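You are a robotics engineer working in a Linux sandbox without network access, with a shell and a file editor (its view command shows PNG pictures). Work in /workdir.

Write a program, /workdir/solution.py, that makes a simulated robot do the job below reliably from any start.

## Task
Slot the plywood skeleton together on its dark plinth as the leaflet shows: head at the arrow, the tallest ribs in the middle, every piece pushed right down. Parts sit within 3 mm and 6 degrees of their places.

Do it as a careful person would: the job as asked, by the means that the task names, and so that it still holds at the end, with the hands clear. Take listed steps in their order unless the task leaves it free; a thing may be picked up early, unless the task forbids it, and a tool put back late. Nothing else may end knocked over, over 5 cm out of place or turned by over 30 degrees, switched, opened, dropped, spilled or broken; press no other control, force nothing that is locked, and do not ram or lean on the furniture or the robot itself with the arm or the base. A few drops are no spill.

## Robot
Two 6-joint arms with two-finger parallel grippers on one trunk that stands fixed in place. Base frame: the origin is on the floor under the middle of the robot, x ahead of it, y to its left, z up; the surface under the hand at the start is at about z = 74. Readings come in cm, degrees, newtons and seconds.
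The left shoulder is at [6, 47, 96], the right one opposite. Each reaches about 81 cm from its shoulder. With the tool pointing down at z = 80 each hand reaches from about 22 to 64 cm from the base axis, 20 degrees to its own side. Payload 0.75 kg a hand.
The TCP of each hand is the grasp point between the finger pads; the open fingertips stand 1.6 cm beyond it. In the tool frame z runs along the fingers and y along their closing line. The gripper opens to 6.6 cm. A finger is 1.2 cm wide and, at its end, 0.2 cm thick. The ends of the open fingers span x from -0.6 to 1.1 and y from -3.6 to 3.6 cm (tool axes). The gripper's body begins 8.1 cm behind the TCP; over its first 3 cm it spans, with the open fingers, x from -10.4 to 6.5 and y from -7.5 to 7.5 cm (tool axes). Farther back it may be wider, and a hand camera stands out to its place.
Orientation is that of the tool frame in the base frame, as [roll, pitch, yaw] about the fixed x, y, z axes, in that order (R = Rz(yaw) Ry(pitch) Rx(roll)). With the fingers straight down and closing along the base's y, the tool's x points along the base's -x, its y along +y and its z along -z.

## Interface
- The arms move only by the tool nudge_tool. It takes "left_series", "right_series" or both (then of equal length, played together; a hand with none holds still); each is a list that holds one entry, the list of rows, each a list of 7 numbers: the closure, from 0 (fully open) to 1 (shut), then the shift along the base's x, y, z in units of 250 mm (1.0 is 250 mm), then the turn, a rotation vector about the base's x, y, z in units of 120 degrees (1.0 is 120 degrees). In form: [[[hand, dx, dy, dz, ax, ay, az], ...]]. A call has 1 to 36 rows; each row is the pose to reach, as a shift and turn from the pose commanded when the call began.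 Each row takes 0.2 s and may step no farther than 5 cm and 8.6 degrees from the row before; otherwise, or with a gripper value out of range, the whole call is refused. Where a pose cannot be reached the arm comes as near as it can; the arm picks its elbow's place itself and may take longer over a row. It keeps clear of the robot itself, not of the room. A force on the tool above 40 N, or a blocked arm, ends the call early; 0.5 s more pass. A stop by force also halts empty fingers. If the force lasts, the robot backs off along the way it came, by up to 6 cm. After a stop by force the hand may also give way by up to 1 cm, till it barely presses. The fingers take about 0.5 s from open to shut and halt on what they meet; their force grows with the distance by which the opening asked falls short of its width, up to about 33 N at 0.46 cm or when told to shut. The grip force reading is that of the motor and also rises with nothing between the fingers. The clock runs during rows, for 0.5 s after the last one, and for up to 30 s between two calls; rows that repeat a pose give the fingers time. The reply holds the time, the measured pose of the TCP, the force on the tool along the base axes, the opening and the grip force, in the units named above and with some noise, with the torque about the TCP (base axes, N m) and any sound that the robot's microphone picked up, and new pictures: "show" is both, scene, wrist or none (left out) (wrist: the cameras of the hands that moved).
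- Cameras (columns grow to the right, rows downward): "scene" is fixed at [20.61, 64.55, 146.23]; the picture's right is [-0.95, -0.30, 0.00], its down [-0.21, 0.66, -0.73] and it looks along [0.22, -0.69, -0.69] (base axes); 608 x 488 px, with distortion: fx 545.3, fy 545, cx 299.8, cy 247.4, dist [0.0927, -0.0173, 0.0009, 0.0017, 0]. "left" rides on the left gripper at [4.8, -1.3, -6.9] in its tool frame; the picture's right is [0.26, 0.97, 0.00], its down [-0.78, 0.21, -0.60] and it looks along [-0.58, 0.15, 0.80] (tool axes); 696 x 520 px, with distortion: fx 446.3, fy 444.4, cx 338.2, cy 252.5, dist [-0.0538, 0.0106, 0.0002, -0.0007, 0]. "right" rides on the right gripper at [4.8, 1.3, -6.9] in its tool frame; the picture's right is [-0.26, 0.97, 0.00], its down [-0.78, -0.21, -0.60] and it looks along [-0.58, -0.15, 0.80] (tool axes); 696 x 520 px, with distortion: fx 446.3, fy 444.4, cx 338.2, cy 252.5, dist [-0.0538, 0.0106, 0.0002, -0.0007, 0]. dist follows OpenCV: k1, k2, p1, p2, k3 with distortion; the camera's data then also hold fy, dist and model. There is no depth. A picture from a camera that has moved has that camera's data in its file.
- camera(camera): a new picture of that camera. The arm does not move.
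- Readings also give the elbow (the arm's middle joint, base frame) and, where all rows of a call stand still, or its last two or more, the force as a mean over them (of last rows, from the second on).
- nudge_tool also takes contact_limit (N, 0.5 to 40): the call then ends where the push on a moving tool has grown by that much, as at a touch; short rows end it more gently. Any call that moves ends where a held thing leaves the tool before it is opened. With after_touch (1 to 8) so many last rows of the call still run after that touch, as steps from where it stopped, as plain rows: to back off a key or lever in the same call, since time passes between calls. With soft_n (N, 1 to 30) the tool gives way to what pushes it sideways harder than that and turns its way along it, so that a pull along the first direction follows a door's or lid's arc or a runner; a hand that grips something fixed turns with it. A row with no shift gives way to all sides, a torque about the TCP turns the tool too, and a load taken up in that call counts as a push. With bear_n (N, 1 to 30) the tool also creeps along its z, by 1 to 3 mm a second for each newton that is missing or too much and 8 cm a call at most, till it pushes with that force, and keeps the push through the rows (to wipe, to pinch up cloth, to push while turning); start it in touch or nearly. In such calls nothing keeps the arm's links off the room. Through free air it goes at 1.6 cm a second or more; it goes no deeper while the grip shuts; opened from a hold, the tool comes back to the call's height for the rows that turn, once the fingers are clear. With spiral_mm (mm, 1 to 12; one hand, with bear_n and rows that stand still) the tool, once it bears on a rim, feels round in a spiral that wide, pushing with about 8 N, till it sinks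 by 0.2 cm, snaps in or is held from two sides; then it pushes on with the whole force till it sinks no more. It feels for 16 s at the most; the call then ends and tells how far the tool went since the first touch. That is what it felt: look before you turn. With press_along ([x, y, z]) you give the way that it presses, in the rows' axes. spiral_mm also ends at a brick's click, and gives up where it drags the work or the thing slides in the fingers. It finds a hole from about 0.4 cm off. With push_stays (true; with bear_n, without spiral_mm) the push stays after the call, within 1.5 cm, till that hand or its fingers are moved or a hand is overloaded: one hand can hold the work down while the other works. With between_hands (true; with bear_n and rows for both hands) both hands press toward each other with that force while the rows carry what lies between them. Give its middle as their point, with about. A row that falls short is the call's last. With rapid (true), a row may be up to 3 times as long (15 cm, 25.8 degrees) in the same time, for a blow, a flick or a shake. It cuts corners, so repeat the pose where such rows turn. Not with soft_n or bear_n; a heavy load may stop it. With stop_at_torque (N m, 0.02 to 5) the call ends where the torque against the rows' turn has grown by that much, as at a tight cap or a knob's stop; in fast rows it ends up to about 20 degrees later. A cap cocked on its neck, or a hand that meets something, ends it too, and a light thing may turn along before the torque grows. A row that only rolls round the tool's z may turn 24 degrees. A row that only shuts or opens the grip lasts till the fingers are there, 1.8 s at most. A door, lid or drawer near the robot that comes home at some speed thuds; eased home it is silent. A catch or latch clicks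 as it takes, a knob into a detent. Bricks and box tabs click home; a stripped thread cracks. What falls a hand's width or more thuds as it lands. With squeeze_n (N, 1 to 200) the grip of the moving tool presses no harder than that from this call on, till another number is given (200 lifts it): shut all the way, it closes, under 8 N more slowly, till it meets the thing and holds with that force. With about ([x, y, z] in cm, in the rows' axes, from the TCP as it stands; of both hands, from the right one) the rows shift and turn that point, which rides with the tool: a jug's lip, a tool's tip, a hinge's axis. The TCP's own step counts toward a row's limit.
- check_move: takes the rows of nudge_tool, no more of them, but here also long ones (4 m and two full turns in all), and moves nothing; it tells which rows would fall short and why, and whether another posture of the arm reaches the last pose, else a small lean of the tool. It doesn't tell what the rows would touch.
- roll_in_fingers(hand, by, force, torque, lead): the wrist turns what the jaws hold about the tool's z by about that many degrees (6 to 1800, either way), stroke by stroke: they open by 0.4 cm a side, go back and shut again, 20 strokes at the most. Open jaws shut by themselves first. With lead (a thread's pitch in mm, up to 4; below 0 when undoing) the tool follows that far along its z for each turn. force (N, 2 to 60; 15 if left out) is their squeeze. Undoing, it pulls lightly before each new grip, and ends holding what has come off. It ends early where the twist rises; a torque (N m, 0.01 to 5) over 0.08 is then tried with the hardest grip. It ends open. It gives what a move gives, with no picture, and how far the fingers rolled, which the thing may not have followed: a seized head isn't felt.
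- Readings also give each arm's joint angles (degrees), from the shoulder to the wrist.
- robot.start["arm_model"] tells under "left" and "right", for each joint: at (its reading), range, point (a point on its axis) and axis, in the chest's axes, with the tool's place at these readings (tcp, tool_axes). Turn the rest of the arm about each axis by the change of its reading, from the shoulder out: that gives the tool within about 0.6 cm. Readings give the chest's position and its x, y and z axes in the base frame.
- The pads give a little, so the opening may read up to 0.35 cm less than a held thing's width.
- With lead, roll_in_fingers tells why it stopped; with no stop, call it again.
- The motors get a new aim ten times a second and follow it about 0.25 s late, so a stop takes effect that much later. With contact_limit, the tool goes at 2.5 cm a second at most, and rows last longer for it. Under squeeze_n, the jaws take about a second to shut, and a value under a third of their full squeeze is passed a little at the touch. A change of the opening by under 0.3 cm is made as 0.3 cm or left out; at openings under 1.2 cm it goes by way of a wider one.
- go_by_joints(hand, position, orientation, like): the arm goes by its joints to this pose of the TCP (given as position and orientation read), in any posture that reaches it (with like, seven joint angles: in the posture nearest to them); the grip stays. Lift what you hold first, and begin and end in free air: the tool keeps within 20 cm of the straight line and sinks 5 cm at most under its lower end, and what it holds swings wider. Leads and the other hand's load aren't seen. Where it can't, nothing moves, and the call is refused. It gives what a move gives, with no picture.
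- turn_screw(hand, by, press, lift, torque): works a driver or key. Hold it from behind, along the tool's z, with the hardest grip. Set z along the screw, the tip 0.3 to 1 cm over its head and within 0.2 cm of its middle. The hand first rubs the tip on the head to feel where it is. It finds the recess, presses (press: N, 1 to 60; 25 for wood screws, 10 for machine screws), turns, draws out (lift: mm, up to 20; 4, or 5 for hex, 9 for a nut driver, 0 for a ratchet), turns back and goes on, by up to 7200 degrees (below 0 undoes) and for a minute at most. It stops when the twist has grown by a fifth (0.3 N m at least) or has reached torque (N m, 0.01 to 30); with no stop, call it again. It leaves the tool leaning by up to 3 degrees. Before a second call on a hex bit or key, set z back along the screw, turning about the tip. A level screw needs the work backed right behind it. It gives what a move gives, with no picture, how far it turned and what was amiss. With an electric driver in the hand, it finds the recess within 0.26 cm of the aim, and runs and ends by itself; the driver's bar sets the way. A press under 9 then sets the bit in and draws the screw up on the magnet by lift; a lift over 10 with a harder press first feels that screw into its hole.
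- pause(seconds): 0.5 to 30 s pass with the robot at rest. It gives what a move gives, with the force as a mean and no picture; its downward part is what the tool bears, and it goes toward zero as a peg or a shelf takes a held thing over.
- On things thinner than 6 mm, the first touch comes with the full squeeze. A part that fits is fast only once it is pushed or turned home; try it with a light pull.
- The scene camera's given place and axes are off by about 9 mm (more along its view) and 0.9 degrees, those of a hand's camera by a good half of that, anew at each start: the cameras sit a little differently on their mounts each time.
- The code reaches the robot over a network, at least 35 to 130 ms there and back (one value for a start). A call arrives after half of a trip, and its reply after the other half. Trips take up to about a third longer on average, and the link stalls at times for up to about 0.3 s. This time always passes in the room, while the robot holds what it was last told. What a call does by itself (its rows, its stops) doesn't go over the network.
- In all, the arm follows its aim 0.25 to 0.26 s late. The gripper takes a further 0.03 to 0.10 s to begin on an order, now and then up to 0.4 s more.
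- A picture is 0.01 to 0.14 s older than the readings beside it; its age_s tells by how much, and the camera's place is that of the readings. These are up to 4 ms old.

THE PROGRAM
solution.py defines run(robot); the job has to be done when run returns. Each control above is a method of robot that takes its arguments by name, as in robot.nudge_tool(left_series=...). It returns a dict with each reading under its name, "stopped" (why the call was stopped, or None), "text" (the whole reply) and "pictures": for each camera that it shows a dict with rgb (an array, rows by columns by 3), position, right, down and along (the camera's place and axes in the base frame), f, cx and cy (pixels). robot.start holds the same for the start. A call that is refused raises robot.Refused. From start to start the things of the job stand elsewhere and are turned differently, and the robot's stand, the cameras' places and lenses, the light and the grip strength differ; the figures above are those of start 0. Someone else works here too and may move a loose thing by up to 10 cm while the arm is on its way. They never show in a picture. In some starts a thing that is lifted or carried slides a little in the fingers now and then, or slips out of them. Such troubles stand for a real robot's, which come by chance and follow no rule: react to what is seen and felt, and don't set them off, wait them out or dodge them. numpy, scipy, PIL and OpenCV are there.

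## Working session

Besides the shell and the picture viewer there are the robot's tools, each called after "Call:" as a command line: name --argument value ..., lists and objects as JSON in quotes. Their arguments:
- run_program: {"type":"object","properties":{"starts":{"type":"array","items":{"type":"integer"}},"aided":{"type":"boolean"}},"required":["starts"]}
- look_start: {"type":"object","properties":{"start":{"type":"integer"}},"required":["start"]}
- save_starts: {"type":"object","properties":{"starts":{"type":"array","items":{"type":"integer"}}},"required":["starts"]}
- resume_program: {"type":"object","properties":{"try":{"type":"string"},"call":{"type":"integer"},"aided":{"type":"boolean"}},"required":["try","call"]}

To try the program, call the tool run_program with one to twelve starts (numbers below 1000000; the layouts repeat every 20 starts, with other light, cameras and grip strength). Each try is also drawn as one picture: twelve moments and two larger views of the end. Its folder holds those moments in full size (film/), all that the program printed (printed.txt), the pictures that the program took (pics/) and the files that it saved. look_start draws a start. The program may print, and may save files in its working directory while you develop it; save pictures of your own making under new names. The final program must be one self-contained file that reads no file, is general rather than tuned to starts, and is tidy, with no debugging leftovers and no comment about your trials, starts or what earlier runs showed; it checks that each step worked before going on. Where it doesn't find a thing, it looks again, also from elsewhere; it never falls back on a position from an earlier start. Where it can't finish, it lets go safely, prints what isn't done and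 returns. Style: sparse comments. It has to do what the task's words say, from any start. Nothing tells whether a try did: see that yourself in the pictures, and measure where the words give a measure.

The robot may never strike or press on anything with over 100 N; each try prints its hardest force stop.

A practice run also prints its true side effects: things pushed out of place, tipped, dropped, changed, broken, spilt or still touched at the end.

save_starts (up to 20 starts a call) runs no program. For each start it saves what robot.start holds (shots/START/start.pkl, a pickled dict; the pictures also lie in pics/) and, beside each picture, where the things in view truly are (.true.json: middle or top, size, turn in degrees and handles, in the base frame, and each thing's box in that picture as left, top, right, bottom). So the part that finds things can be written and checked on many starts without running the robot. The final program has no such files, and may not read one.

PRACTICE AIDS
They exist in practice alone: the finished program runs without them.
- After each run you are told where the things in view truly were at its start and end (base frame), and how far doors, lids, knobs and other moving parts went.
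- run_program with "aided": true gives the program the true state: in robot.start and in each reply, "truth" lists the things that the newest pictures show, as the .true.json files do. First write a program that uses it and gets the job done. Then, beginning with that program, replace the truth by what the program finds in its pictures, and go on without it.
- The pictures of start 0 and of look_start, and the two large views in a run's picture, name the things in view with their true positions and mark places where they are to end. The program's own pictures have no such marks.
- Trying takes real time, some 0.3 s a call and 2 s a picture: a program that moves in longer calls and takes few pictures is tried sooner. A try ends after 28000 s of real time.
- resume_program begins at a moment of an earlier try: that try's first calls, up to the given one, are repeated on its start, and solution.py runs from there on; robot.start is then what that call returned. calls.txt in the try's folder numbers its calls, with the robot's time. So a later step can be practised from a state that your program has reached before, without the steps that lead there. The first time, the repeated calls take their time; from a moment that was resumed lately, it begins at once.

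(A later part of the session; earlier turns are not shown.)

```bash
cd /workdir && ls -la . src dev tmp runs 2>/dev/null | head -120 && wc -l src/*.py
```

```text
.:
total 80
drwxr-xr-x  9 agent agent  4096 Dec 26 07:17 .
drwxr-xr-x 22 root  root   4096 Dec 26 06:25 ..
drwxr-xr-x  2 agent agent  4096 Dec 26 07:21 dev
drwxr-xr-x  2 agent agent  4096 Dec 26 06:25 pics
drwxr-xr-x 13 agent agent  4096 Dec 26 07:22 runs
drwxr-xr-x 22 agent agent  4096 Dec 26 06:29 shots
-rw-r--r--  1 agent agent 37414 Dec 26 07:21 solution.py
drwxr-xr-x  2 agent agent  4096 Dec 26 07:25 src
drwxr-xr-x  3 agent agent  4096 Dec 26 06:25 start0
drwxr-xr-x  2 agent agent  4096 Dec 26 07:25 tmp

dev:
total 104
drwxr-xr-x 2 agent agent 4096 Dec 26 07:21 .
drwxr-xr-x 9 agent agent 4096 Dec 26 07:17 ..
-rw-r--r-- 1 agent agent 4617 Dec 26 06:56 arm1.py
-rw-r--r-- 1 agent agent 1787 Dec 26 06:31 base.py
-rw-r--r-- 1 agent agent  395 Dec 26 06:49 cal14.py
-rw-r--r-- 1 agent agent  514 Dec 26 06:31 e1.py
-rw-r--r-- 1 agent agent 1479 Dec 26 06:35 e2.py
-rw-r--r-- 1 agent agent 2179 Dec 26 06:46 e3.py
-rw-r--r-- 1 agent agent 2955 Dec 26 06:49 e4.py
-rw-r--r-- 1 agent agent 3483 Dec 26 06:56 e5.py
-rw-r--r-- 1 agent agent  813 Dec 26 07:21 e6.py
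-rw-r--r-- 1 agent agent 3490 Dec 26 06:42 fingerfit.py
-rw-r--r-- 1 agent agent  879 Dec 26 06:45 fric0.py
-rw-r--r-- 1 agent agent 1326 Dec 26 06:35 kin.py
-rw-r--r-- 1 agent agent 1677 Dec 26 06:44 kinfit0.py
-rw-r--r-- 1 agent agent 1203 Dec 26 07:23 lib.py
-rw-r--r-- 1 agent agent  264 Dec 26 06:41 models0.py
-rw-r--r-- 1 agent agent  981 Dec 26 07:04 off.py
-rw-r--r-- 1 agent agent 1409 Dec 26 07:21 rec.py
-rw-r--r-- 1 agent agent 4720 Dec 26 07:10 shapefit.py
-rw-r--r-- 1 agent agent  760 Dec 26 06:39 sheet.py
-rw-r--r-- 1 agent agent 8595 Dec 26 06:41 vis0.py

runs:
total 52
drwxr-xr-x 13 agent agent 4096 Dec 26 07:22 .
drwxr-xr-x  9 agent agent 4096 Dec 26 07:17 ..
drwxr-xr-x  3 agent agent 4096 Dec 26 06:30 002_start4
drwxr-xr-x  4 agent agent 4096 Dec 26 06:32 003_start0
drwxr-xr-x  4 agent agent 4096 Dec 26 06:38 004_start14
drwxr-xr-x  4 agent agent 4096 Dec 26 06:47 005_start14
drwxr-xr-x  4 agent agent 4096 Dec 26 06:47 005_start9
drwxr-xr-x  4 agent agent 4096 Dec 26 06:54 006_start14
drwxr-xr-x  4 agent agent 4096 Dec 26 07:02 007_start14
drwxr-xr-x  4 agent agent 4096 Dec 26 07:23 008_start10
drwxr-xr-x  4 agent agent 4096 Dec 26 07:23 008_start2
drwxr-xr-x  4 agent agent 4096 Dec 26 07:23 008_start5
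drwxr-xr-x  4 agent agent 4096 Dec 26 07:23 008_start9

src:
total 60
drwxr-xr-x 2 agent agent 4096 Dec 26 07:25 .
drwxr-xr-x 9 agent agent 4096 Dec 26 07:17 ..
-rw-r--r-- 1 agent agent 1768 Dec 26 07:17 a_geo.py
-rw-r--r-- 1 agent agent 7927 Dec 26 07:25 b_shapes.py
-rw-r--r-- 1 agent agent 9421 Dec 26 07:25 c_view.py
-rw-r--r-- 1 agent agent 7946 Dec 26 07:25 d_world.py
-rw-r--r-- 1 agent agent 8834 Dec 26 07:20 e_arm.py
-rw-r--r-- 1 agent agent 6567 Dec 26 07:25 f_find.py

tmp:
total 28448
drwxr-xr-x 2 agent agent    4096 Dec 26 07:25 .
drwxr-xr-x 9 agent agent    4096 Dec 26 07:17 ..
-rw-r--r-- 1 agent agent    4922 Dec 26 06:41 T14.pkl
-rw-r--r-- 1 agent agent 1797179 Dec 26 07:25 a.png
-rw-r--r-- 1 agent agent 2264128 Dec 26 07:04 b.png
-rw-r--r-- 1 agent agent 1275701 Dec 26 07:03 bb.png
-rw-r--r-- 1 agent agent     846 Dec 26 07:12 col.py
-rw-r--r-- 1 agent agent     581 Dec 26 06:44 kin14.pkl
-rw-r--r-- 1 agent agent     339 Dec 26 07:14 lag.py
-rw-r--r-- 1 agent agent    1499 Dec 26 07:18 lagfit.py
-rw-r--r-- 1 agent agent 2513842 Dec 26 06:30 left0.png
-rw-r--r-- 1 agent agent 2773010 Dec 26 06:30 left6.png
-rw-r--r-- 1 agent agent 1137627 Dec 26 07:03 legs.png
-rw-r--r-- 1 agent agent  910956 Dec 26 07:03 legs_in.png
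-rw-r--r-- 1 agent agent    1198 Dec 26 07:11 reach.py
-rw-r--r-- 1 agent agent 2669462 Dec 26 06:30 right0.png
-rw-r--r-- 1 agent agent 2599029 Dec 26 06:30 right6.png
-rw-r--r-- 1 agent agent 2630535 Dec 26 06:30 scenes0.png
-rw-r--r-- 1 agent agent 2461026 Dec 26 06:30 scenes12.png
-rw-r--r-- 1 agent agent  895256 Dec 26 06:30 scenes18.png
-rw-r--r-- 1 agent agent 2531915 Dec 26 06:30 scenes6.png
-rw-r--r-- 1 agent agent 1158860 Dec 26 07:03 skull.png
-rw-r--r-- 1 agent agent  243797 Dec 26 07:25 state.pkl
-rw-r--r-- 1 agent agent     692 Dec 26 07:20 t1.py
-rw-r--r-- 1 agent agent    2195 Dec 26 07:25 t2.py
-rw-r--r-- 1 agent agent 1172812 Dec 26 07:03 tail.png
-rw-r--r-- 1 agent agent     325 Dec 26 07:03 v1.py
-rw-r--r-- 1 agent agent     694 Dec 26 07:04 v2.py
-rw-r--r-- 1 agent agent     896 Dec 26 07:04 v3.py
-rw-r--r-- 1 agent agent    1146 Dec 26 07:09 v4.py
-rw-r--r-- 1 agent agent     484 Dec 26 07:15 v5.py
   87 src/a_geo.py
  174 src/b_shapes.py
  168 src/c_view.py
  180 src/d_world.py
  185 src/e_arm.py
  136 src/f_find.py
  930 total
```

```bash
cd /workdir && cat src/a_geo.py src/b_shapes.py
```

```text
"""Slots the plywood skeleton together on its plinth.

One Kalman filter holds the arms' calibration and the pose of every thing; it is fed by
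fitting the things' edges to the hand cameras' pictures. Lengths are in cm, angles in degrees.
"""
import itertools

import cv2
import numpy as np
from scipy.optimize import linear_sum_assignment
from scipy.spatial import ConvexHull
from scipy.spatial.transform import Rotation

RAD = np.pi / 180
norm = np.linalg.norm


class Trouble(Exception):
    """A step did not work."""


# ---------------------------------------------------------------- poses

def rot(v):
    return cv2.Rodrigues(np.array(v, float) * RAD)[0]


def rotvec(R):
    return Rotation.from_matrix(R).as_rotvec() / RAD


def pose(p=(0, 0, 0), R=None):
    T = np.eye(4)
    T[:3, 3] = p
    if R is not None:
        T[:3, :3] = R
    return T


def shift(x=0.0, y=0.0, z=0.0):
    return pose((x, y, z))


def turn(x=0.0, y=0.0, z=0.0):
    return pose(R=rot((x, y, z)))


def inv(T):
    return pose(-T[:3, :3].T @ T[:3, 3], T[:3, :3].T)


def apply(T, points):
    return np.asarray(points) @ T[:3, :3].T + T[:3, 3]


def twist(d):
    return pose(d[:3], rot(d[3:]))


def untwist(T):
    return np.r_[T[:3, 3], rotvec(T[:3, :3])]


def offset(A, B):
    """Shift and turn from A to B along the base's axes."""
    return np.r_[B[:3, 3] - A[:3, 3], rotvec(B[:3, :3] @ A[:3, :3].T)]


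def moved(T, d):
    return pose(T[:3, 3] + d[:3], rot(d[3:]) @ T[:3, :3])


def adjoint(T):
    R, A = T[:3, :3], np.zeros((6, 6))
    A[:3, :3] = A[3:, 3:] = R
    A[:3, 3:] = np.cross(T[:3, 3], R.T).T * RAD
    return A


def heading(T):
    return np.arctan2(T[1, 0], T[0, 0]) / RAD


def ramp(x, zero, one):
    return np.clip((x - zero) / (one - zero), 0, 1)


# ---------------------------------------------------------------- shapes

PLY = 0.6
FLAT, UPRIGHT, ACROSS = (0, 1, 2), (0, 2, 1), (1, 2, 0)


class Shape:
    """Faces to draw, edges to fit, slabs to keep clear of and points to test."""

    def __init__(self, colour):
        self.colour = colour
        self.faces, self.slabs = [], []
        self.edges, self.points = np.zeros((0, 4, 3)), np.zeros((0, 3))

    def edge(self, a, b, n1, n2):
        self.edges = np.r_[self.edges, [[a, b, n1, n2]]]
        return self

    def prism(self, outline, low, high, axes):
        outline, M = np.array(outline, float), np.eye(3)[list(axes)]
        A, B = (np.c_[outline, np.full(len(outline), h)] @ M for h in (low, high))
        d = np.roll(outline, -1, 0) - outline
        N = np.c_[d[:, 1], -d[:, 0], 0 * d[:, 0]] @ M / norm(d, axis=1)[:, None]
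        N *= np.sign(cv2.contourArea(outline.astype(np.float32), True))
        self.faces += [(A, -M[2]), (B, M[2])]
        self.slabs.append((outline, low, high, M))
        for i, j in zip(range(len(A)), np.roll(range(len(A)), -1)):
            self.faces.append((np.array([A[i], A[j], B[j], B[i]]), N[i]))
            self.edge(A[i], A[j], N[i], -M[2]).edge(B[i], B[j], N[i], M[2])
            if N[i] @ N[i - 1] < 0.9:
                self.edge(A[i], B[i], N[i], N[i - 1])
            line = np.linspace(A[i] + B[i], A[j] + B[j], int(norm(d[i]) / 0.9) + 1, endpoint=False)
            self.points = np.r_[self.points, line / 2]
        return self

    def mark(self, outline, height, axes, side=1):
        M = np.eye(3)[list(axes)]
        A = np.c_[np.array(outline, float), np.full(len(outline), height)] @ M
        self.faces.append((A + side * 0.004 * M[2], side * M[2]))
        for a, b in zip(A, np.roll(A, -1, 0)):
            self.edge(a, b, side * M[2], side * M[2])
        return self

    def hull(self, corners, spacing):
        corners = np.array(corners, float)
        hull = ConvexHull(corners)
        points = [self.points]
        for simplex, plane in zip(hull.simplices, hull.equations):
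            face = corners[simplex]
            self.faces.append((face, plane[:3]))
            for a, b in zip(face, np.roll(face, 1, 0)):
                points.append(np.linspace(a, b, int(norm(a - b) / spacing) + 2))
        self.points = np.unique(np.vstack(points).round(3), axis=0)
        return self

    def distance(self, points, within):
        """Least signed distance of the points, counted up to `within`."""
        least = within
        for outline, low, high, M in self.slabs:
            P = points @ M.T
            P = P[((P > np.r_[outline.min(0), low] - within) & (P < np.r_[outline.max(0), high] + within)).all(1)]
            if len(P):
                d, r = np.roll(outline, -1, 0) - outline, P[:, None, :2] - outline
                t = np.clip((r * d).sum(2) / (d * d).sum(1), 0, 1)
                flat = norm(r - t[..., None] * d, axis=2).min(1)
                left = (d[:, 0] * r[..., 1] - d[:, 1] * r[..., 0]) * d[:, 1] > 0
                crossed = ((r[..., 1] >= 0) != (r[..., 1] >= d[:, 1])) & left
                flat[crossed.sum(1) % 2 == 1] *= -1
                deep = np.maximum(low - P[:, 2], P[:, 2] - high)
                least = min(least, np.where((flat > 0) & (deep > 0), np.hypot(flat, deep), np.maximum(flat, deep)).min())
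        return least


def rectangle(x, y, width, depth):
    return [(x + a * width / 2, y + b * depth / 2) for a, b in ((-1, -1), (1, -1), (1, 1), (-1, 1))]


def box(x, y, z):
    return list(itertools.product(x, y, z))


def plate(outline):
    shape = Shape('wood').prism(outline, -PLY / 2, PLY / 2, UPRIGHT)
    shape.outline = np.array(outline, float)
    shape.height = shape.outline[:, 1].max()
    return shape


def mirrored(half):
    return plate(half + [(-x, z) for x, z in reversed(half)])


def notch(x, floor, first, second, way):
    rise = 0.22 * np.sign(first - floor)
    return [(x - way * 0.49, first), (x - way * 0.315, first - rise), (x - way * 0.315, floor),
            (x + way * 0.315, floor), (x + way * 0.315, second - rise), (x + way * 0.49, second)]


def rib(height):
    return mirrored([(0.315, 3.6), (0.315, 2.2), (0.6, 1.8), (1.3, 2.2), (1.8, 1.6), (1.9, 0), (2.4, 0), (2.8, 1.8),
                     (2.6, 3.6), (1.6, 5), (0.75, 5.6), (0.65, height - 0.4), (0.35, height)])


def backbone():
    outline = [(-15.2, 4.6), (-15.4, 3.2), (-12.6, 2.2), (-10.6, 0)] + notch(-9, 1, 0, 0, 1) + notch(9, 1, 0, 0, 1)
    outline += [(10.4, 0), (17.6, -0.9), (17.8, -0.3)]
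    outline += notch(14, 0.7, 1.55, 1.97, -1) + notch(11.6, 1.7, 2.52, 3.02, -1) + [(9.8, 3.6)]
    for x in range(7, -8, -2):
        outline += notch(x, 2.6, 3.6, 3.6, -1)
    return plate(outline + [(-10.4, 3.6), (-12, 4.6)] + notch(-13.4, 3.6, 4.6, 4.6, -1))


def skull():
    shape = plate([(-3.7, 0), (-0.55, 0), (-0.315, 0.3), (-0.315, 1.4), (0.315, 1.4), (0.315, 0.3), (0.55, 0), (1.4, 0),
                   (2.1, 1.2), (1.8, 2.8), (0.4, 3.6), (-1.5, 3.5), (-3.4, 2.8), (-4.4, 2.1), (-4.4, 1.4), (-3.8, 1),
                   (-3.5, 1.5), (-3.1, 1.1), (-2.8, 1.5), (-1.8, 1.1), (-3.8, 0.5)])
    eye = [(-0.8 + 0.4 * np.cos(a), 2.5 + 0.4 * np.sin(a)) for a in np.arange(10) * np.pi / 5]
    return shape.mark(eye, PLY / 2, UPRIGHT).mark(eye, -PLY / 2, UPRIGHT, -1)


def plinth():
    shape = Shape('brown').prism(rectangle(0, 0, 22.4, 10.8), 0, 1.4, FLAT)
    for x, y in itertools.product((-9, 9), (-3.4, 3.4)):
        shape.mark(rectangle(x, y, 0.64, 1.42), 1.4, FLAT)
    return shape.mark(ARROW, 1.4, FLAT)


def rack(count):
    shape = Shape('grey').prism(rectangle(0, 0, 9.4, count * PITCH), 0, RACK_TOP, FLAT)
    shape.grooves = (np.arange(count) - (count - 1) / 2) * PITCH
    for y in shape.grooves:
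        shape.mark(rectangle(0, y, 9.4, GROOVE), RACK_TOP, FLAT)
    return shape


def holder():
    return Shape('grey').prism(rectangle(0, 0, 14, 3), 0, 2.4, FLAT)


def finger(side):
    """In the hand's frame: its origin lies between the fingertips and its z runs along the fingers."""
    def section(back, x0, x1, y0, y1):
        return box((x0, x1), (side * y0, side * y1), [-back])

    middle = section(5, -2.4, 1.55, 0.5, 2.35)
    shape = Shape('black').hull(section(0, -0.47, 0.5, 0, 0.2) + middle, 0.6)
    shape.hull(middle + section(6.5, -3.3, 2.3, 0.6, 2.9) + section(9.6, -3.4, 2, 0.7, 2.9), 1.2)
    shape.rim = np.array([[(0.512, 0.203, -0.02), (1.113, 1.487, -3.02)], [(0.462, 0, 0.005), (-0.469, -0.013, -0.015)],
                          [(-0.469, -0.013, -0.015), (-1.922, 0.387, -4.02)]]) * (1, side, 1)
    return shape


def palm(side):
    shape = Shape('black').hull(box((-3.9, 2.1), (-7.5, 7.5), (-13, -9.4)), 1.5)
    shape.hull(box((-3.2, 2), (-2.2, 2.2), (-23, -13)), 2).hull(box((-10.8, -3), (-2.6, 2.6), (-16, -11)), 2)
    shape.lens = np.array(box((4, 6.2), (-side * 0.2, -side * 2.5), (-10.4, -8)))
    return shape


ARROW = [(-7.4, -4), (-5.15, -4.92), (-5.15, -3.08)]
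PITCH, GROOVE, RACK_TOP, RACK_FLOOR, HOLDER_FLOOR = 3.6, 0.72, 1.5, 0.5, 1.2
RIBS = {'tallest rib': 12.4, 'tall rib': 10.6, 'short rib': 8.8, 'shortest rib': 7.0}
SHAPES = {name: rib(height) for name, height in RIBS.items()}
SHAPES.update({
    'pair of legs': mirrored([(1.2, 3.8), (2.4, 2.8), (2.7, 0.9), (2.7, 0.2), (2.85, 0), (3.95, 0), (4.1, 0.2),
                              (4.1, 0.9), (4.7, 0.9), (4.5, 1.5), (4, 1.9), (3.9, 3.7), (3, 5.3), (1.6, 6.1),
                              (1.4, 7.1), (0.5, 7.1), (0.315, 6.8), (0.315, 5.5)]),
    'tail bone': mirrored([(0.315, 1.5), (0.315, 0.4), (0.6, 0), (1.3, 0), (2.1, 1.3), (0.65, 2.9), (0.4, 4.1)]),
    'neck crosspiece': mirrored([(0.315, 1.4), (0.315, 0.3), (0.55, 0), (2, 0), (2.5, 0.8), (2.5, 2.8), (1.87, 2.8),
                                 (1.715, 2.6), (1.715, 1.8), (1.085, 1.8), (1.085, 2.6), (0.93, 2.8)]),
    'skull half': skull(),
    'backbone': backbone()})
```

```bash
cd /workdir && cat src/c_view.py src/d_world.py
```

```text
# ---------------------------------------------------------------- pictures

class View:
    """A picture without distortion, with its colour classes and edges."""

    def __init__(self, picture):
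        self.focal, self.centre = np.array([picture['f'], picture['fy']]), np.array([picture['cx'], picture['cy']])
        self.size = np.array(picture['rgb'].shape[1::-1])
        K = np.r_[np.c_[np.diag(self.focal), self.centre], [[0, 0, 1]]]
        self.rays = np.linalg.inv(K)
        maps = cv2.initUndistortRectifyMap(K, np.array(picture['dist'], float), None, K, tuple(self.size), cv2.CV_32FC1)
        self.rgb = cv2.remap(picture['rgb'], *maps, cv2.INTER_CUBIC, borderMode=cv2.BORDER_REPLICATE)
        self.image = cv2.GaussianBlur(self.rgb.astype(np.float32), (0, 0), 0.7)
        soft = cv2.GaussianBlur(self.image, (0, 0), 0.8)
        r, g, b = cv2.split(np.log(soft + 2))
        red, yellow, value = r - g, g - b, soft.max(2)
        self.colours = {
            'wood': ramp(yellow, 0.26, 0.36) * ramp(red, -0.04, 0.06) * ramp(red, 0.48, 0.38) * ramp(value, 14, 26),
            'brown': ramp(red, 0.1, 0.17) * ramp(yellow - red, 0.18, 0.08) * ramp(value, 14, 26),
            'grey': ramp(abs(red), 0.17, 0.1) * ramp(abs(yellow), 0.24, 0.16) * ramp(value, 140, 110),
            'black': ramp(value, 60, 40),
            'white': ramp(abs(red), 0.2, 0.14) * ramp(value, 120, 150)}
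        self.soft, self.levels = soft, {}

    def pixels(self, C):
        return C[..., :2] / np.maximum(C[..., 2:], 0.3) * self.focal + self.centre

    def at(self, array, u):
        x, y = np.moveaxis(np.clip(np.round(u), 0, self.size - 1).astype(int), -1, 0)
        return array[y, x]

    def inside(self, u, margin=5):
        return ((u > margin) & (u < self.size - 1 - margin)).all(-1)

    def render(self, items):
        """Draws (shape, pose in the camera) pairs into maps of nearness, face and item."""
        self.near = np.zeros(self.size[::-1], np.float32)
        self.face = np.zeros(self.size[::-1], np.int32)
        owners = [-1]
        for item, (shape, M) in enumerate(items):
            eye = inv(M)[:3, 3]
            for corners, normal in shape.faces:
                distance = normal @ (corners[0] - eye)
                if distance < -1e-3 and self.fill(apply(M, corners), M[:3, :3] @ normal / distance, len(owners)):
                    owners.append(item)
        self.item = np.array(owners)[self.face]

    def fill(self, C, plane, number):
        if C[:, 2].min() < 1:
            kept = []
            for a, b in zip(C, np.roll(C, -1, 0)):
                kept += [a] if a[2] >= 1 else []
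                kept += [a + (b - a) * (1 - a[2]) / (b[2] - a[2])] if (a[2] >= 1) != (b[2] >= 1) else []
            if not kept:
                return False
            C = np.array(kept)
        u = self.pixels(C)
        (x0, y0), (x1, y1) = np.maximum(u.min(0), 0).astype(int), np.minimum(u.max(0) + 2, self.size).astype(int)
        if x1 <= x0 or y1 <= y0:
            return False
        mask = np.zeros((y1 - y0, x1 - x0), np.uint8)
        cv2.fillPoly(mask, [np.round((u - (x0, y0)) * 16).astype(np.int32)], 1, shift=4)
        a = (plane @ self.rays).astype(np.float32)
        near = a[0] * np.arange(x0, x1, dtype=np.float32) + (a[1] * np.arange(y0, y1, dtype=np.float32)[:, None] + a[2])
        near = np.minimum(near, np.float32(1 / C[:, 2].min()))
        mask = (mask > 0) & (near > self.near[y0:y1, x0:x1])
        np.copyto(self.near[y0:y1, x0:x1], near, where=mask)
        np.copyto(self.face[y0:y1, x0:x1], number, where=mask)
        return True

    def samples(self, shape, M, item, step=4):
        """Points on the drawn item's visible edges, with the edges' normals in the picture, pointing off it."""
        E, eye = shape.edges, inv(M)[:3, 3]
        facing = (((eye - E[:, 0])[:, None] * E[:, 2:]).sum(2) > 0).any(1)
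        ends = apply(M, E[:, :2])
        length = norm(np.diff(self.pixels(ends), axis=1)[:, 0], axis=1)
        count = np.where(facing, np.clip(length / step, 1, 90), 0).astype(int)
        e = np.repeat(np.arange(len(E)), count)
        t = (np.arange(count.sum()) - np.repeat(np.cumsum(count) - count, count) + 0.5) / count[e]
        along = E[e, 1] - E[e, 0]
        P = E[e, 0] + t[:, None] * along
        C = apply(M, P)
        u = self.pixels(C)
        tangent = self.pixels(C + 1e-3 * along @ M[:3, :3].T) - u
        N = tangent[:, ::-1] * (-1, 1) / (norm(tangent, axis=1)[:, None] + 1e-12)
        N[self.at(self.item, u - 2 * N) != item] *= -1
        far, inner, outer, beyond = (self.at(self.face, u + k * N) for k in (-3.2, -1.6, 1.6, 3.2))
        seen = np.min([self.at(self.near, u + k * N) for k in (-1, 0, 1)], 0) * (C[:, 2] - 0.25) < 1
        seen &= self.at(self.near, u + 3.2 * N) * (C[:, 2] - 1.5) < 1
        seen &= (C[:, 2] > 2) & self.inside(u) & (length[e] * np.minimum(t, 1 - t) > 1.8)
        seen &= (inner != outer) & (far == inner) & (outer == beyond) & (self.at(self.item, u - 2 * N) == item)
        if shape.colour != 'wood':
            seen &= np.max([self.at(self.colours['wood'], u + k * N) for k in (-2, 2)], 0) < 0.6
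        bare = self.at(self.item, u + 2 * N) != item
        return P[seen], N[seen], bare[seen]

    def motion(self, P, M):
        """Pixels of the points, and how they move with a twist of the thing."""
        C = apply(M, P)
        G = np.zeros((len(P), 2, 3))
        G[:, 0, 0], G[:, 1, 1], G[:, :, 2] = 1, 1, -C[:, :2] / C[:, 2:]
        G = G * self.focal[:, None] / C[:, 2, None, None] @ M[:3, :3]
        return self.pixels(C), np.concatenate([G, np.cross(P[:, None], G) * RAD], 2)

    def edges(self, u, N, reach):
        """Offset along N of the nearest clear edge, and its weight."""
        k = np.arange(-reach - 2, reach + 3)
        profile = 0
        for aside in (-1, 0, 1):
            X = ((u + aside * N[:, ::-1] * (1, -1))[:, None] + k[:, None] * N[:, None]).astype(np.float32)
            profile = profile + cv2.remap(self.image, X[..., 0], X[..., 1], cv2.INTER_LINEAR,
                                          borderMode=cv2.BORDER_REPLICATE) / 3
        slope = norm(profile[:, 2:] - profile[:, :-2], axis=2) / 2
        middle, k = slope[:, 1:-1], k[2:-2]
        peaks = np.where((middle >= slope[:, :-2]) & (middle >= slope[:, 2:]), np.minimum(middle, 8), 0)
        best = (peaks * np.exp(-(k / reach) ** 2)).argmax(1)
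        a, b, c = (slope[np.arange(len(u)), best + i] for i in range(3))
        found = k[best] + np.clip(0.5 * (a - c) / np.minimum(a - 2 * b + c, -1e-6), -0.6, 0.6)
        return found, ramp(b, 1.5, 5) * (peaks.max(1) > 0)

    def level(self, scale):
        """Edge strength in eight directions, in cells of `scale` pixels."""
        if scale not in self.levels:
            if scale == 1:
                root = 8 * np.sqrt(self.soft + 8)
                gx, gy = cv2.Sobel(root, -1, 1, 0) / 8, cv2.Sobel(root, -1, 0, 1) / 8
                xx, xy, yy = ((a * b).sum(2) for a, b in ((gx, gx), (gx, gy), (gy, gy)))
                maps = []
                for a in np.arange(8) * np.pi / 8:
                    c, s = np.float32(np.cos(a)), np.float32(np.sin(a))
                    across = np.maximum(c * c * xx + 2 * c * s * xy + s * s * yy, 0)
                    strength = np.maximum(np.sqrt(across) - 1.5 * np.sqrt(np.maximum(xx + yy - across, 0)) - 0.3, 0)
                    maps.append(strength / (strength + 1.5))
            else:
                maps = [cv2.dilate(m, np.ones((3, 3)))[::2, ::2] for m in self.level(scale // 2)]
                maps = [cv2.blur(m, (3, 3)) for m in maps]
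            self.levels[scale] = np.array(maps)
        return self.levels[scale]

    def search(self, colour, P, N, bare, M, spread):
        """The twist within the spread (a covariance) that lays the edge points best on edges of that colour."""
        random = np.random.default_rng(0)
        pick = random.permutation(len(P))[:220]
        N, bare = N[pick], bare[pick]
        u, G = self.motion(P[pick], M)
        root = np.linalg.cholesky(spread)
        G = (G @ root).astype(np.float32)
        way = np.round(np.arctan2(N[:, 1], N[:, 0]) / np.pi * 8).astype(int) % 8
        elite, width = np.zeros((1, 6)), 1.3
        blur = np.sqrt((G ** 2).sum((1, 2)).mean())
        while blur * width > 0.7:
            scale = int(2 ** np.clip(np.round(np.log2(blur * width / 5)), 0, 3))
            z = np.r_[elite, elite[np.arange(700) % len(elite)] + width * random.standard_normal((700, 6))]
            v = u + (z @ G.reshape(-1, 6).T).reshape(len(z), -1, 2)
            x, y = np.moveaxis(np.clip(np.round(v), 0, self.size - 1).astype(int) // scale, -1, 0)
            within, without = (self.at(self.colours[colour], v + k * N) for k in (-1.5 - scale, 1.5 + scale))
            score = self.level(scale)[way, y, x] * (0.25 + 0.75 * within) + 0.3 * bare * (within - without)
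            score = (score * self.inside(v, 0)).mean(1) - 0.003 * (z ** 2).sum(1)
            elite, width = z[np.argsort(-score)[:14]], width * 0.55
        return root @ elite[0]

    def plan(self, array, camera, x, y, z):
        """The array's values at the base frame's points, and where they show past the robot."""
        C = apply(inv(camera), np.stack(np.broadcast_arrays(x, y, z), -1))
        u = self.pixels(C)
        return self.at(array, u), self.inside(u) & (C[..., 2] > 3) & self.at(self.free, u)


# ---------------------------------------------------------------- what is known

class Body:
    """A thing whose pose is known, relative to its parent, up to a twist in the filter's state."""

    def __init__(self, world, name, shape=None):
        self.world, self.name, self.shape = world, name, shape
        self.slot = world.allot(np.zeros(6))
        self.parent, self.base = None, np.eye(4)

    def local(self):
        return self.base @ twist(self.world.x[self.slot])

    def pose(self):
        return self.parent.pose() @ self.local() if self.parent else self.local()

    def jacobian(self):
        J = self.parent.jacobian() if self.parent else np.zeros((6, len(self.world.x)))
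        J[:, self.slot] += adjoint(self.pose())
        return J

    def attach(self, parent, local, sigma, about=(0, 0, 0)):
        world = self.world
        self.parent, self.base = parent, local
        world.x[self.slot] = world.P[self.slot] = world.P[:, self.slot] = 0
        self.loosen(sigma, about)
        return self

    def loosen(self, sigma, about=(0, 0, 0)):
        A = adjoint(pose(about)) * sigma
        self.world.P[self.slot, self.slot] += A @ A.T

    def offset(self, forebear):
        return np.eye(4) if self is forebear else self.parent.offset(forebear) @ self.local()

    def root(self):
        return self.parent.root() if isinstance(self.parent, Body) and self.parent.shape else self


class World:
    def __init__(self, robot):
        self.robot, self.reply = robot, robot.start
        self.x, self.P = np.zeros(0), np.zeros((0, 0))
        self.table = Body(self, 'table').attach(None, shift(z=74), (0, 0, 0.5, 0.05, 0.05, 0))
        self.arms = [Arm(self, 'left'), Arm(self, 'right')]
        self.bodies = []

    def allot(self, sigma):
        n = len(self.x)
        self.x, self.P = np.r_[self.x, 0 * sigma], np.pad(self.P, (0, len(sigma)))
        self.P[n:, n:] = np.diag(np.square(sigma))
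        return slice(n, len(self.x))

    def add(self, name, shape):
        self.bodies.append(Body(self, name, shape))
        return self.bodies[-1]

    def known(self):
        return [body for body in self.bodies if body.parent and body.root().parent]

    def other(self, arm):
        return self.arms[arm is self.arms[0]]

    def snapshot(self):
        return self.x.copy(), self.P.copy(), [(body.parent, body.base) for body in self.bodies]

    def restore(self, snapshot):
        self.x, self.P = snapshot[0].copy(), snapshot[1].copy()
        for body, link in zip(self.bodies, snapshot[2]):
            body.parent, body.base = link

    def read(self, reply):
        self.reply = reply
        for arm in self.arms:
            arm.read(reply)

    def look(self, arm, picture=None):
        view = View(picture or self.robot.camera(camera=arm.side)['pictures'][arm.side])
        view.arm, view.reply = arm, self.reply
        self.draw(view, [])
        view.free = cv2.erode(np.uint8(view.item < 0), np.ones((13, 13))) > 0
        return view

    def draw(self, view, bodies):
        to_camera = inv(view.arm.camera.pose())
        items = [(body.shape, body.pose()) for body in bodies]
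        items += view.arm.pieces() + self.other(view.arm).pieces()
        view.render([(shape, to_camera @ T) for shape, T in items])

    def relative(self, body, other):
        """How the state moves the body against the other one, along the body's axes."""
        return adjoint(inv(body.pose())) @ (body.jacobian() - other.jacobian())

    def doubt(self, body, other, point):
        H = (adjoint(pose(-np.array(point))) @ self.relative(body, other))
        return np.sqrt(np.diag(H @ self.P @ H.T))

    def observe(self, view, bodies, scene=None):
        """Fits the bodies one after another; gives for each the share of its edges that were found."""
        scene = scene or self.known()
        drawn, shares = None, {}

        def samples(body):
            nonlocal drawn
            to_camera = inv(view.arm.camera.pose())
            marks = np.array([apply(to_camera @ b.pose(), b.shape.points[::9]).mean(0) for b in scene])
            marks = np.r_[view.pixels(marks) * (marks[:, 2:] > 3), view.pixels(apply(to_camera @ body.pose(), body.shape.points))]
            if drawn is None or abs(marks[:len(scene)] - drawn[0]).max() > 1.2 or \
                    (drawn[2] is body and abs(marks[len(scene):] - drawn[1])[view.inside(drawn[1])].max(initial=0) > 1.2):
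                self.draw(view, scene)
                drawn = marks[:len(scene)], marks[len(scene):], body
            elif drawn[2] is not body:
                drawn = drawn[0], marks[len(scene):], body
            return view.samples(body.shape, to_camera @ body.pose(), scene.index(body))

        for body in bodies:
            shares[body] = self.track(view, body, body.shape.colour, samples)
        return shares

    def track(self, view, body, colour, samples):
        """One update of the filter. Gives None if too little shows, and 0 if it does not fit."""
        camera, start = view.arm.camera, self.x.copy()
        P, N, bare = samples(body)
        if len(P) < 14:
            return None
        H = self.relative(body, camera)
        spread = H @ self.P @ H.T + 1e-8 * np.eye(6)
        guess = view.search(colour, P, N, bare, inv(camera.pose()) @ body.pose(), spread)
        self.x = start + self.P @ H.T @ np.linalg.solve(spread, guess)
        wide = norm(view.motion(P, inv(camera.pose()) @ body.pose())[1] @ guess, axis=1).max() > 8
        for reach in (8, 5, 3, 2) if wide else (4, 2):
            P, N, bare = samples(body)
            if len(P) < 14:
                self.x = start
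                return None
            u, G = view.motion(P, inv(camera.pose()) @ body.pose())
            G = (G * N[..., None]).sum(1)
            found, weight = view.edges(u, N, reach)
            if colour in ('wood', 'black'):
                weight = weight * view.at(view.colours[colour], u + (found[:, None] - 2.5) * N)
            H = self.relative(body, camera)
            spread, done, step = H @ self.P @ H.T, H @ (self.x - start), np.zeros(6)
            for width in np.geomspace(reach * 0.7, max(0.6, reach / 5), 5):
                w = weight / (1 + ((found - G @ step) / width) ** 2) ** 2 / 0.3 ** 2 / max(1, len(P) / 40)
                information = G.T @ (G * w[:, None])
                gain = np.linalg.inv(np.eye(6) + information @ spread)
                pull = gain @ (G.T @ (w * found) + information @ done)
                step = spread @ pull - done
            self.x = start + self.P @ H.T @ pull
        share = np.mean((abs(found - G @ step) < 0.9) & (weight > 0.3))
        surprise = pull @ spread @ pull
        self.last = len(P), share, surprise
        if share < 0.45 or surprise > 40:
            self.x = start
            return 0.0
        self.P -= self.P @ H.T @ gain @ information @ H @ self.P
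        self.P = (self.P + self.P.T) / 2
        return share

    def find_mount(self, view):
        """Finds the camera's place on its hand from the outline of the fingers."""
        arm = view.arm

        def samples(_):
            M, P, N = inv(arm.camera.local()), [], []
            for side, shape in zip((1, -1), arm.fingers):
                apart = np.array([0, side * arm.gap / 2, 0])
                middle = view.pixels(apply(M, apart + (-0.1, 0.3 * side, -1.2)))
                for (a, b), count in zip(shape.rim + apart, (30, 8, 30)):
                    ua, ub = view.pixels(apply(M, [a, b]))
                    normal = (ub - ua)[::-1] * (1, -1) / norm(ub - ua)
                    P += list(np.linspace(a, b, count + 4)[2:-2])
                    N += [normal * np.sign(normal @ (ua - middle))] * count
            P, N = np.array(P), np.array(N)
            shown = view.inside(view.pixels(apply(M, P)), 8)
            return P[shown], N[shown], np.ones(shown.sum(), bool)

        return self.track(view, arm, 'black', samples)
```

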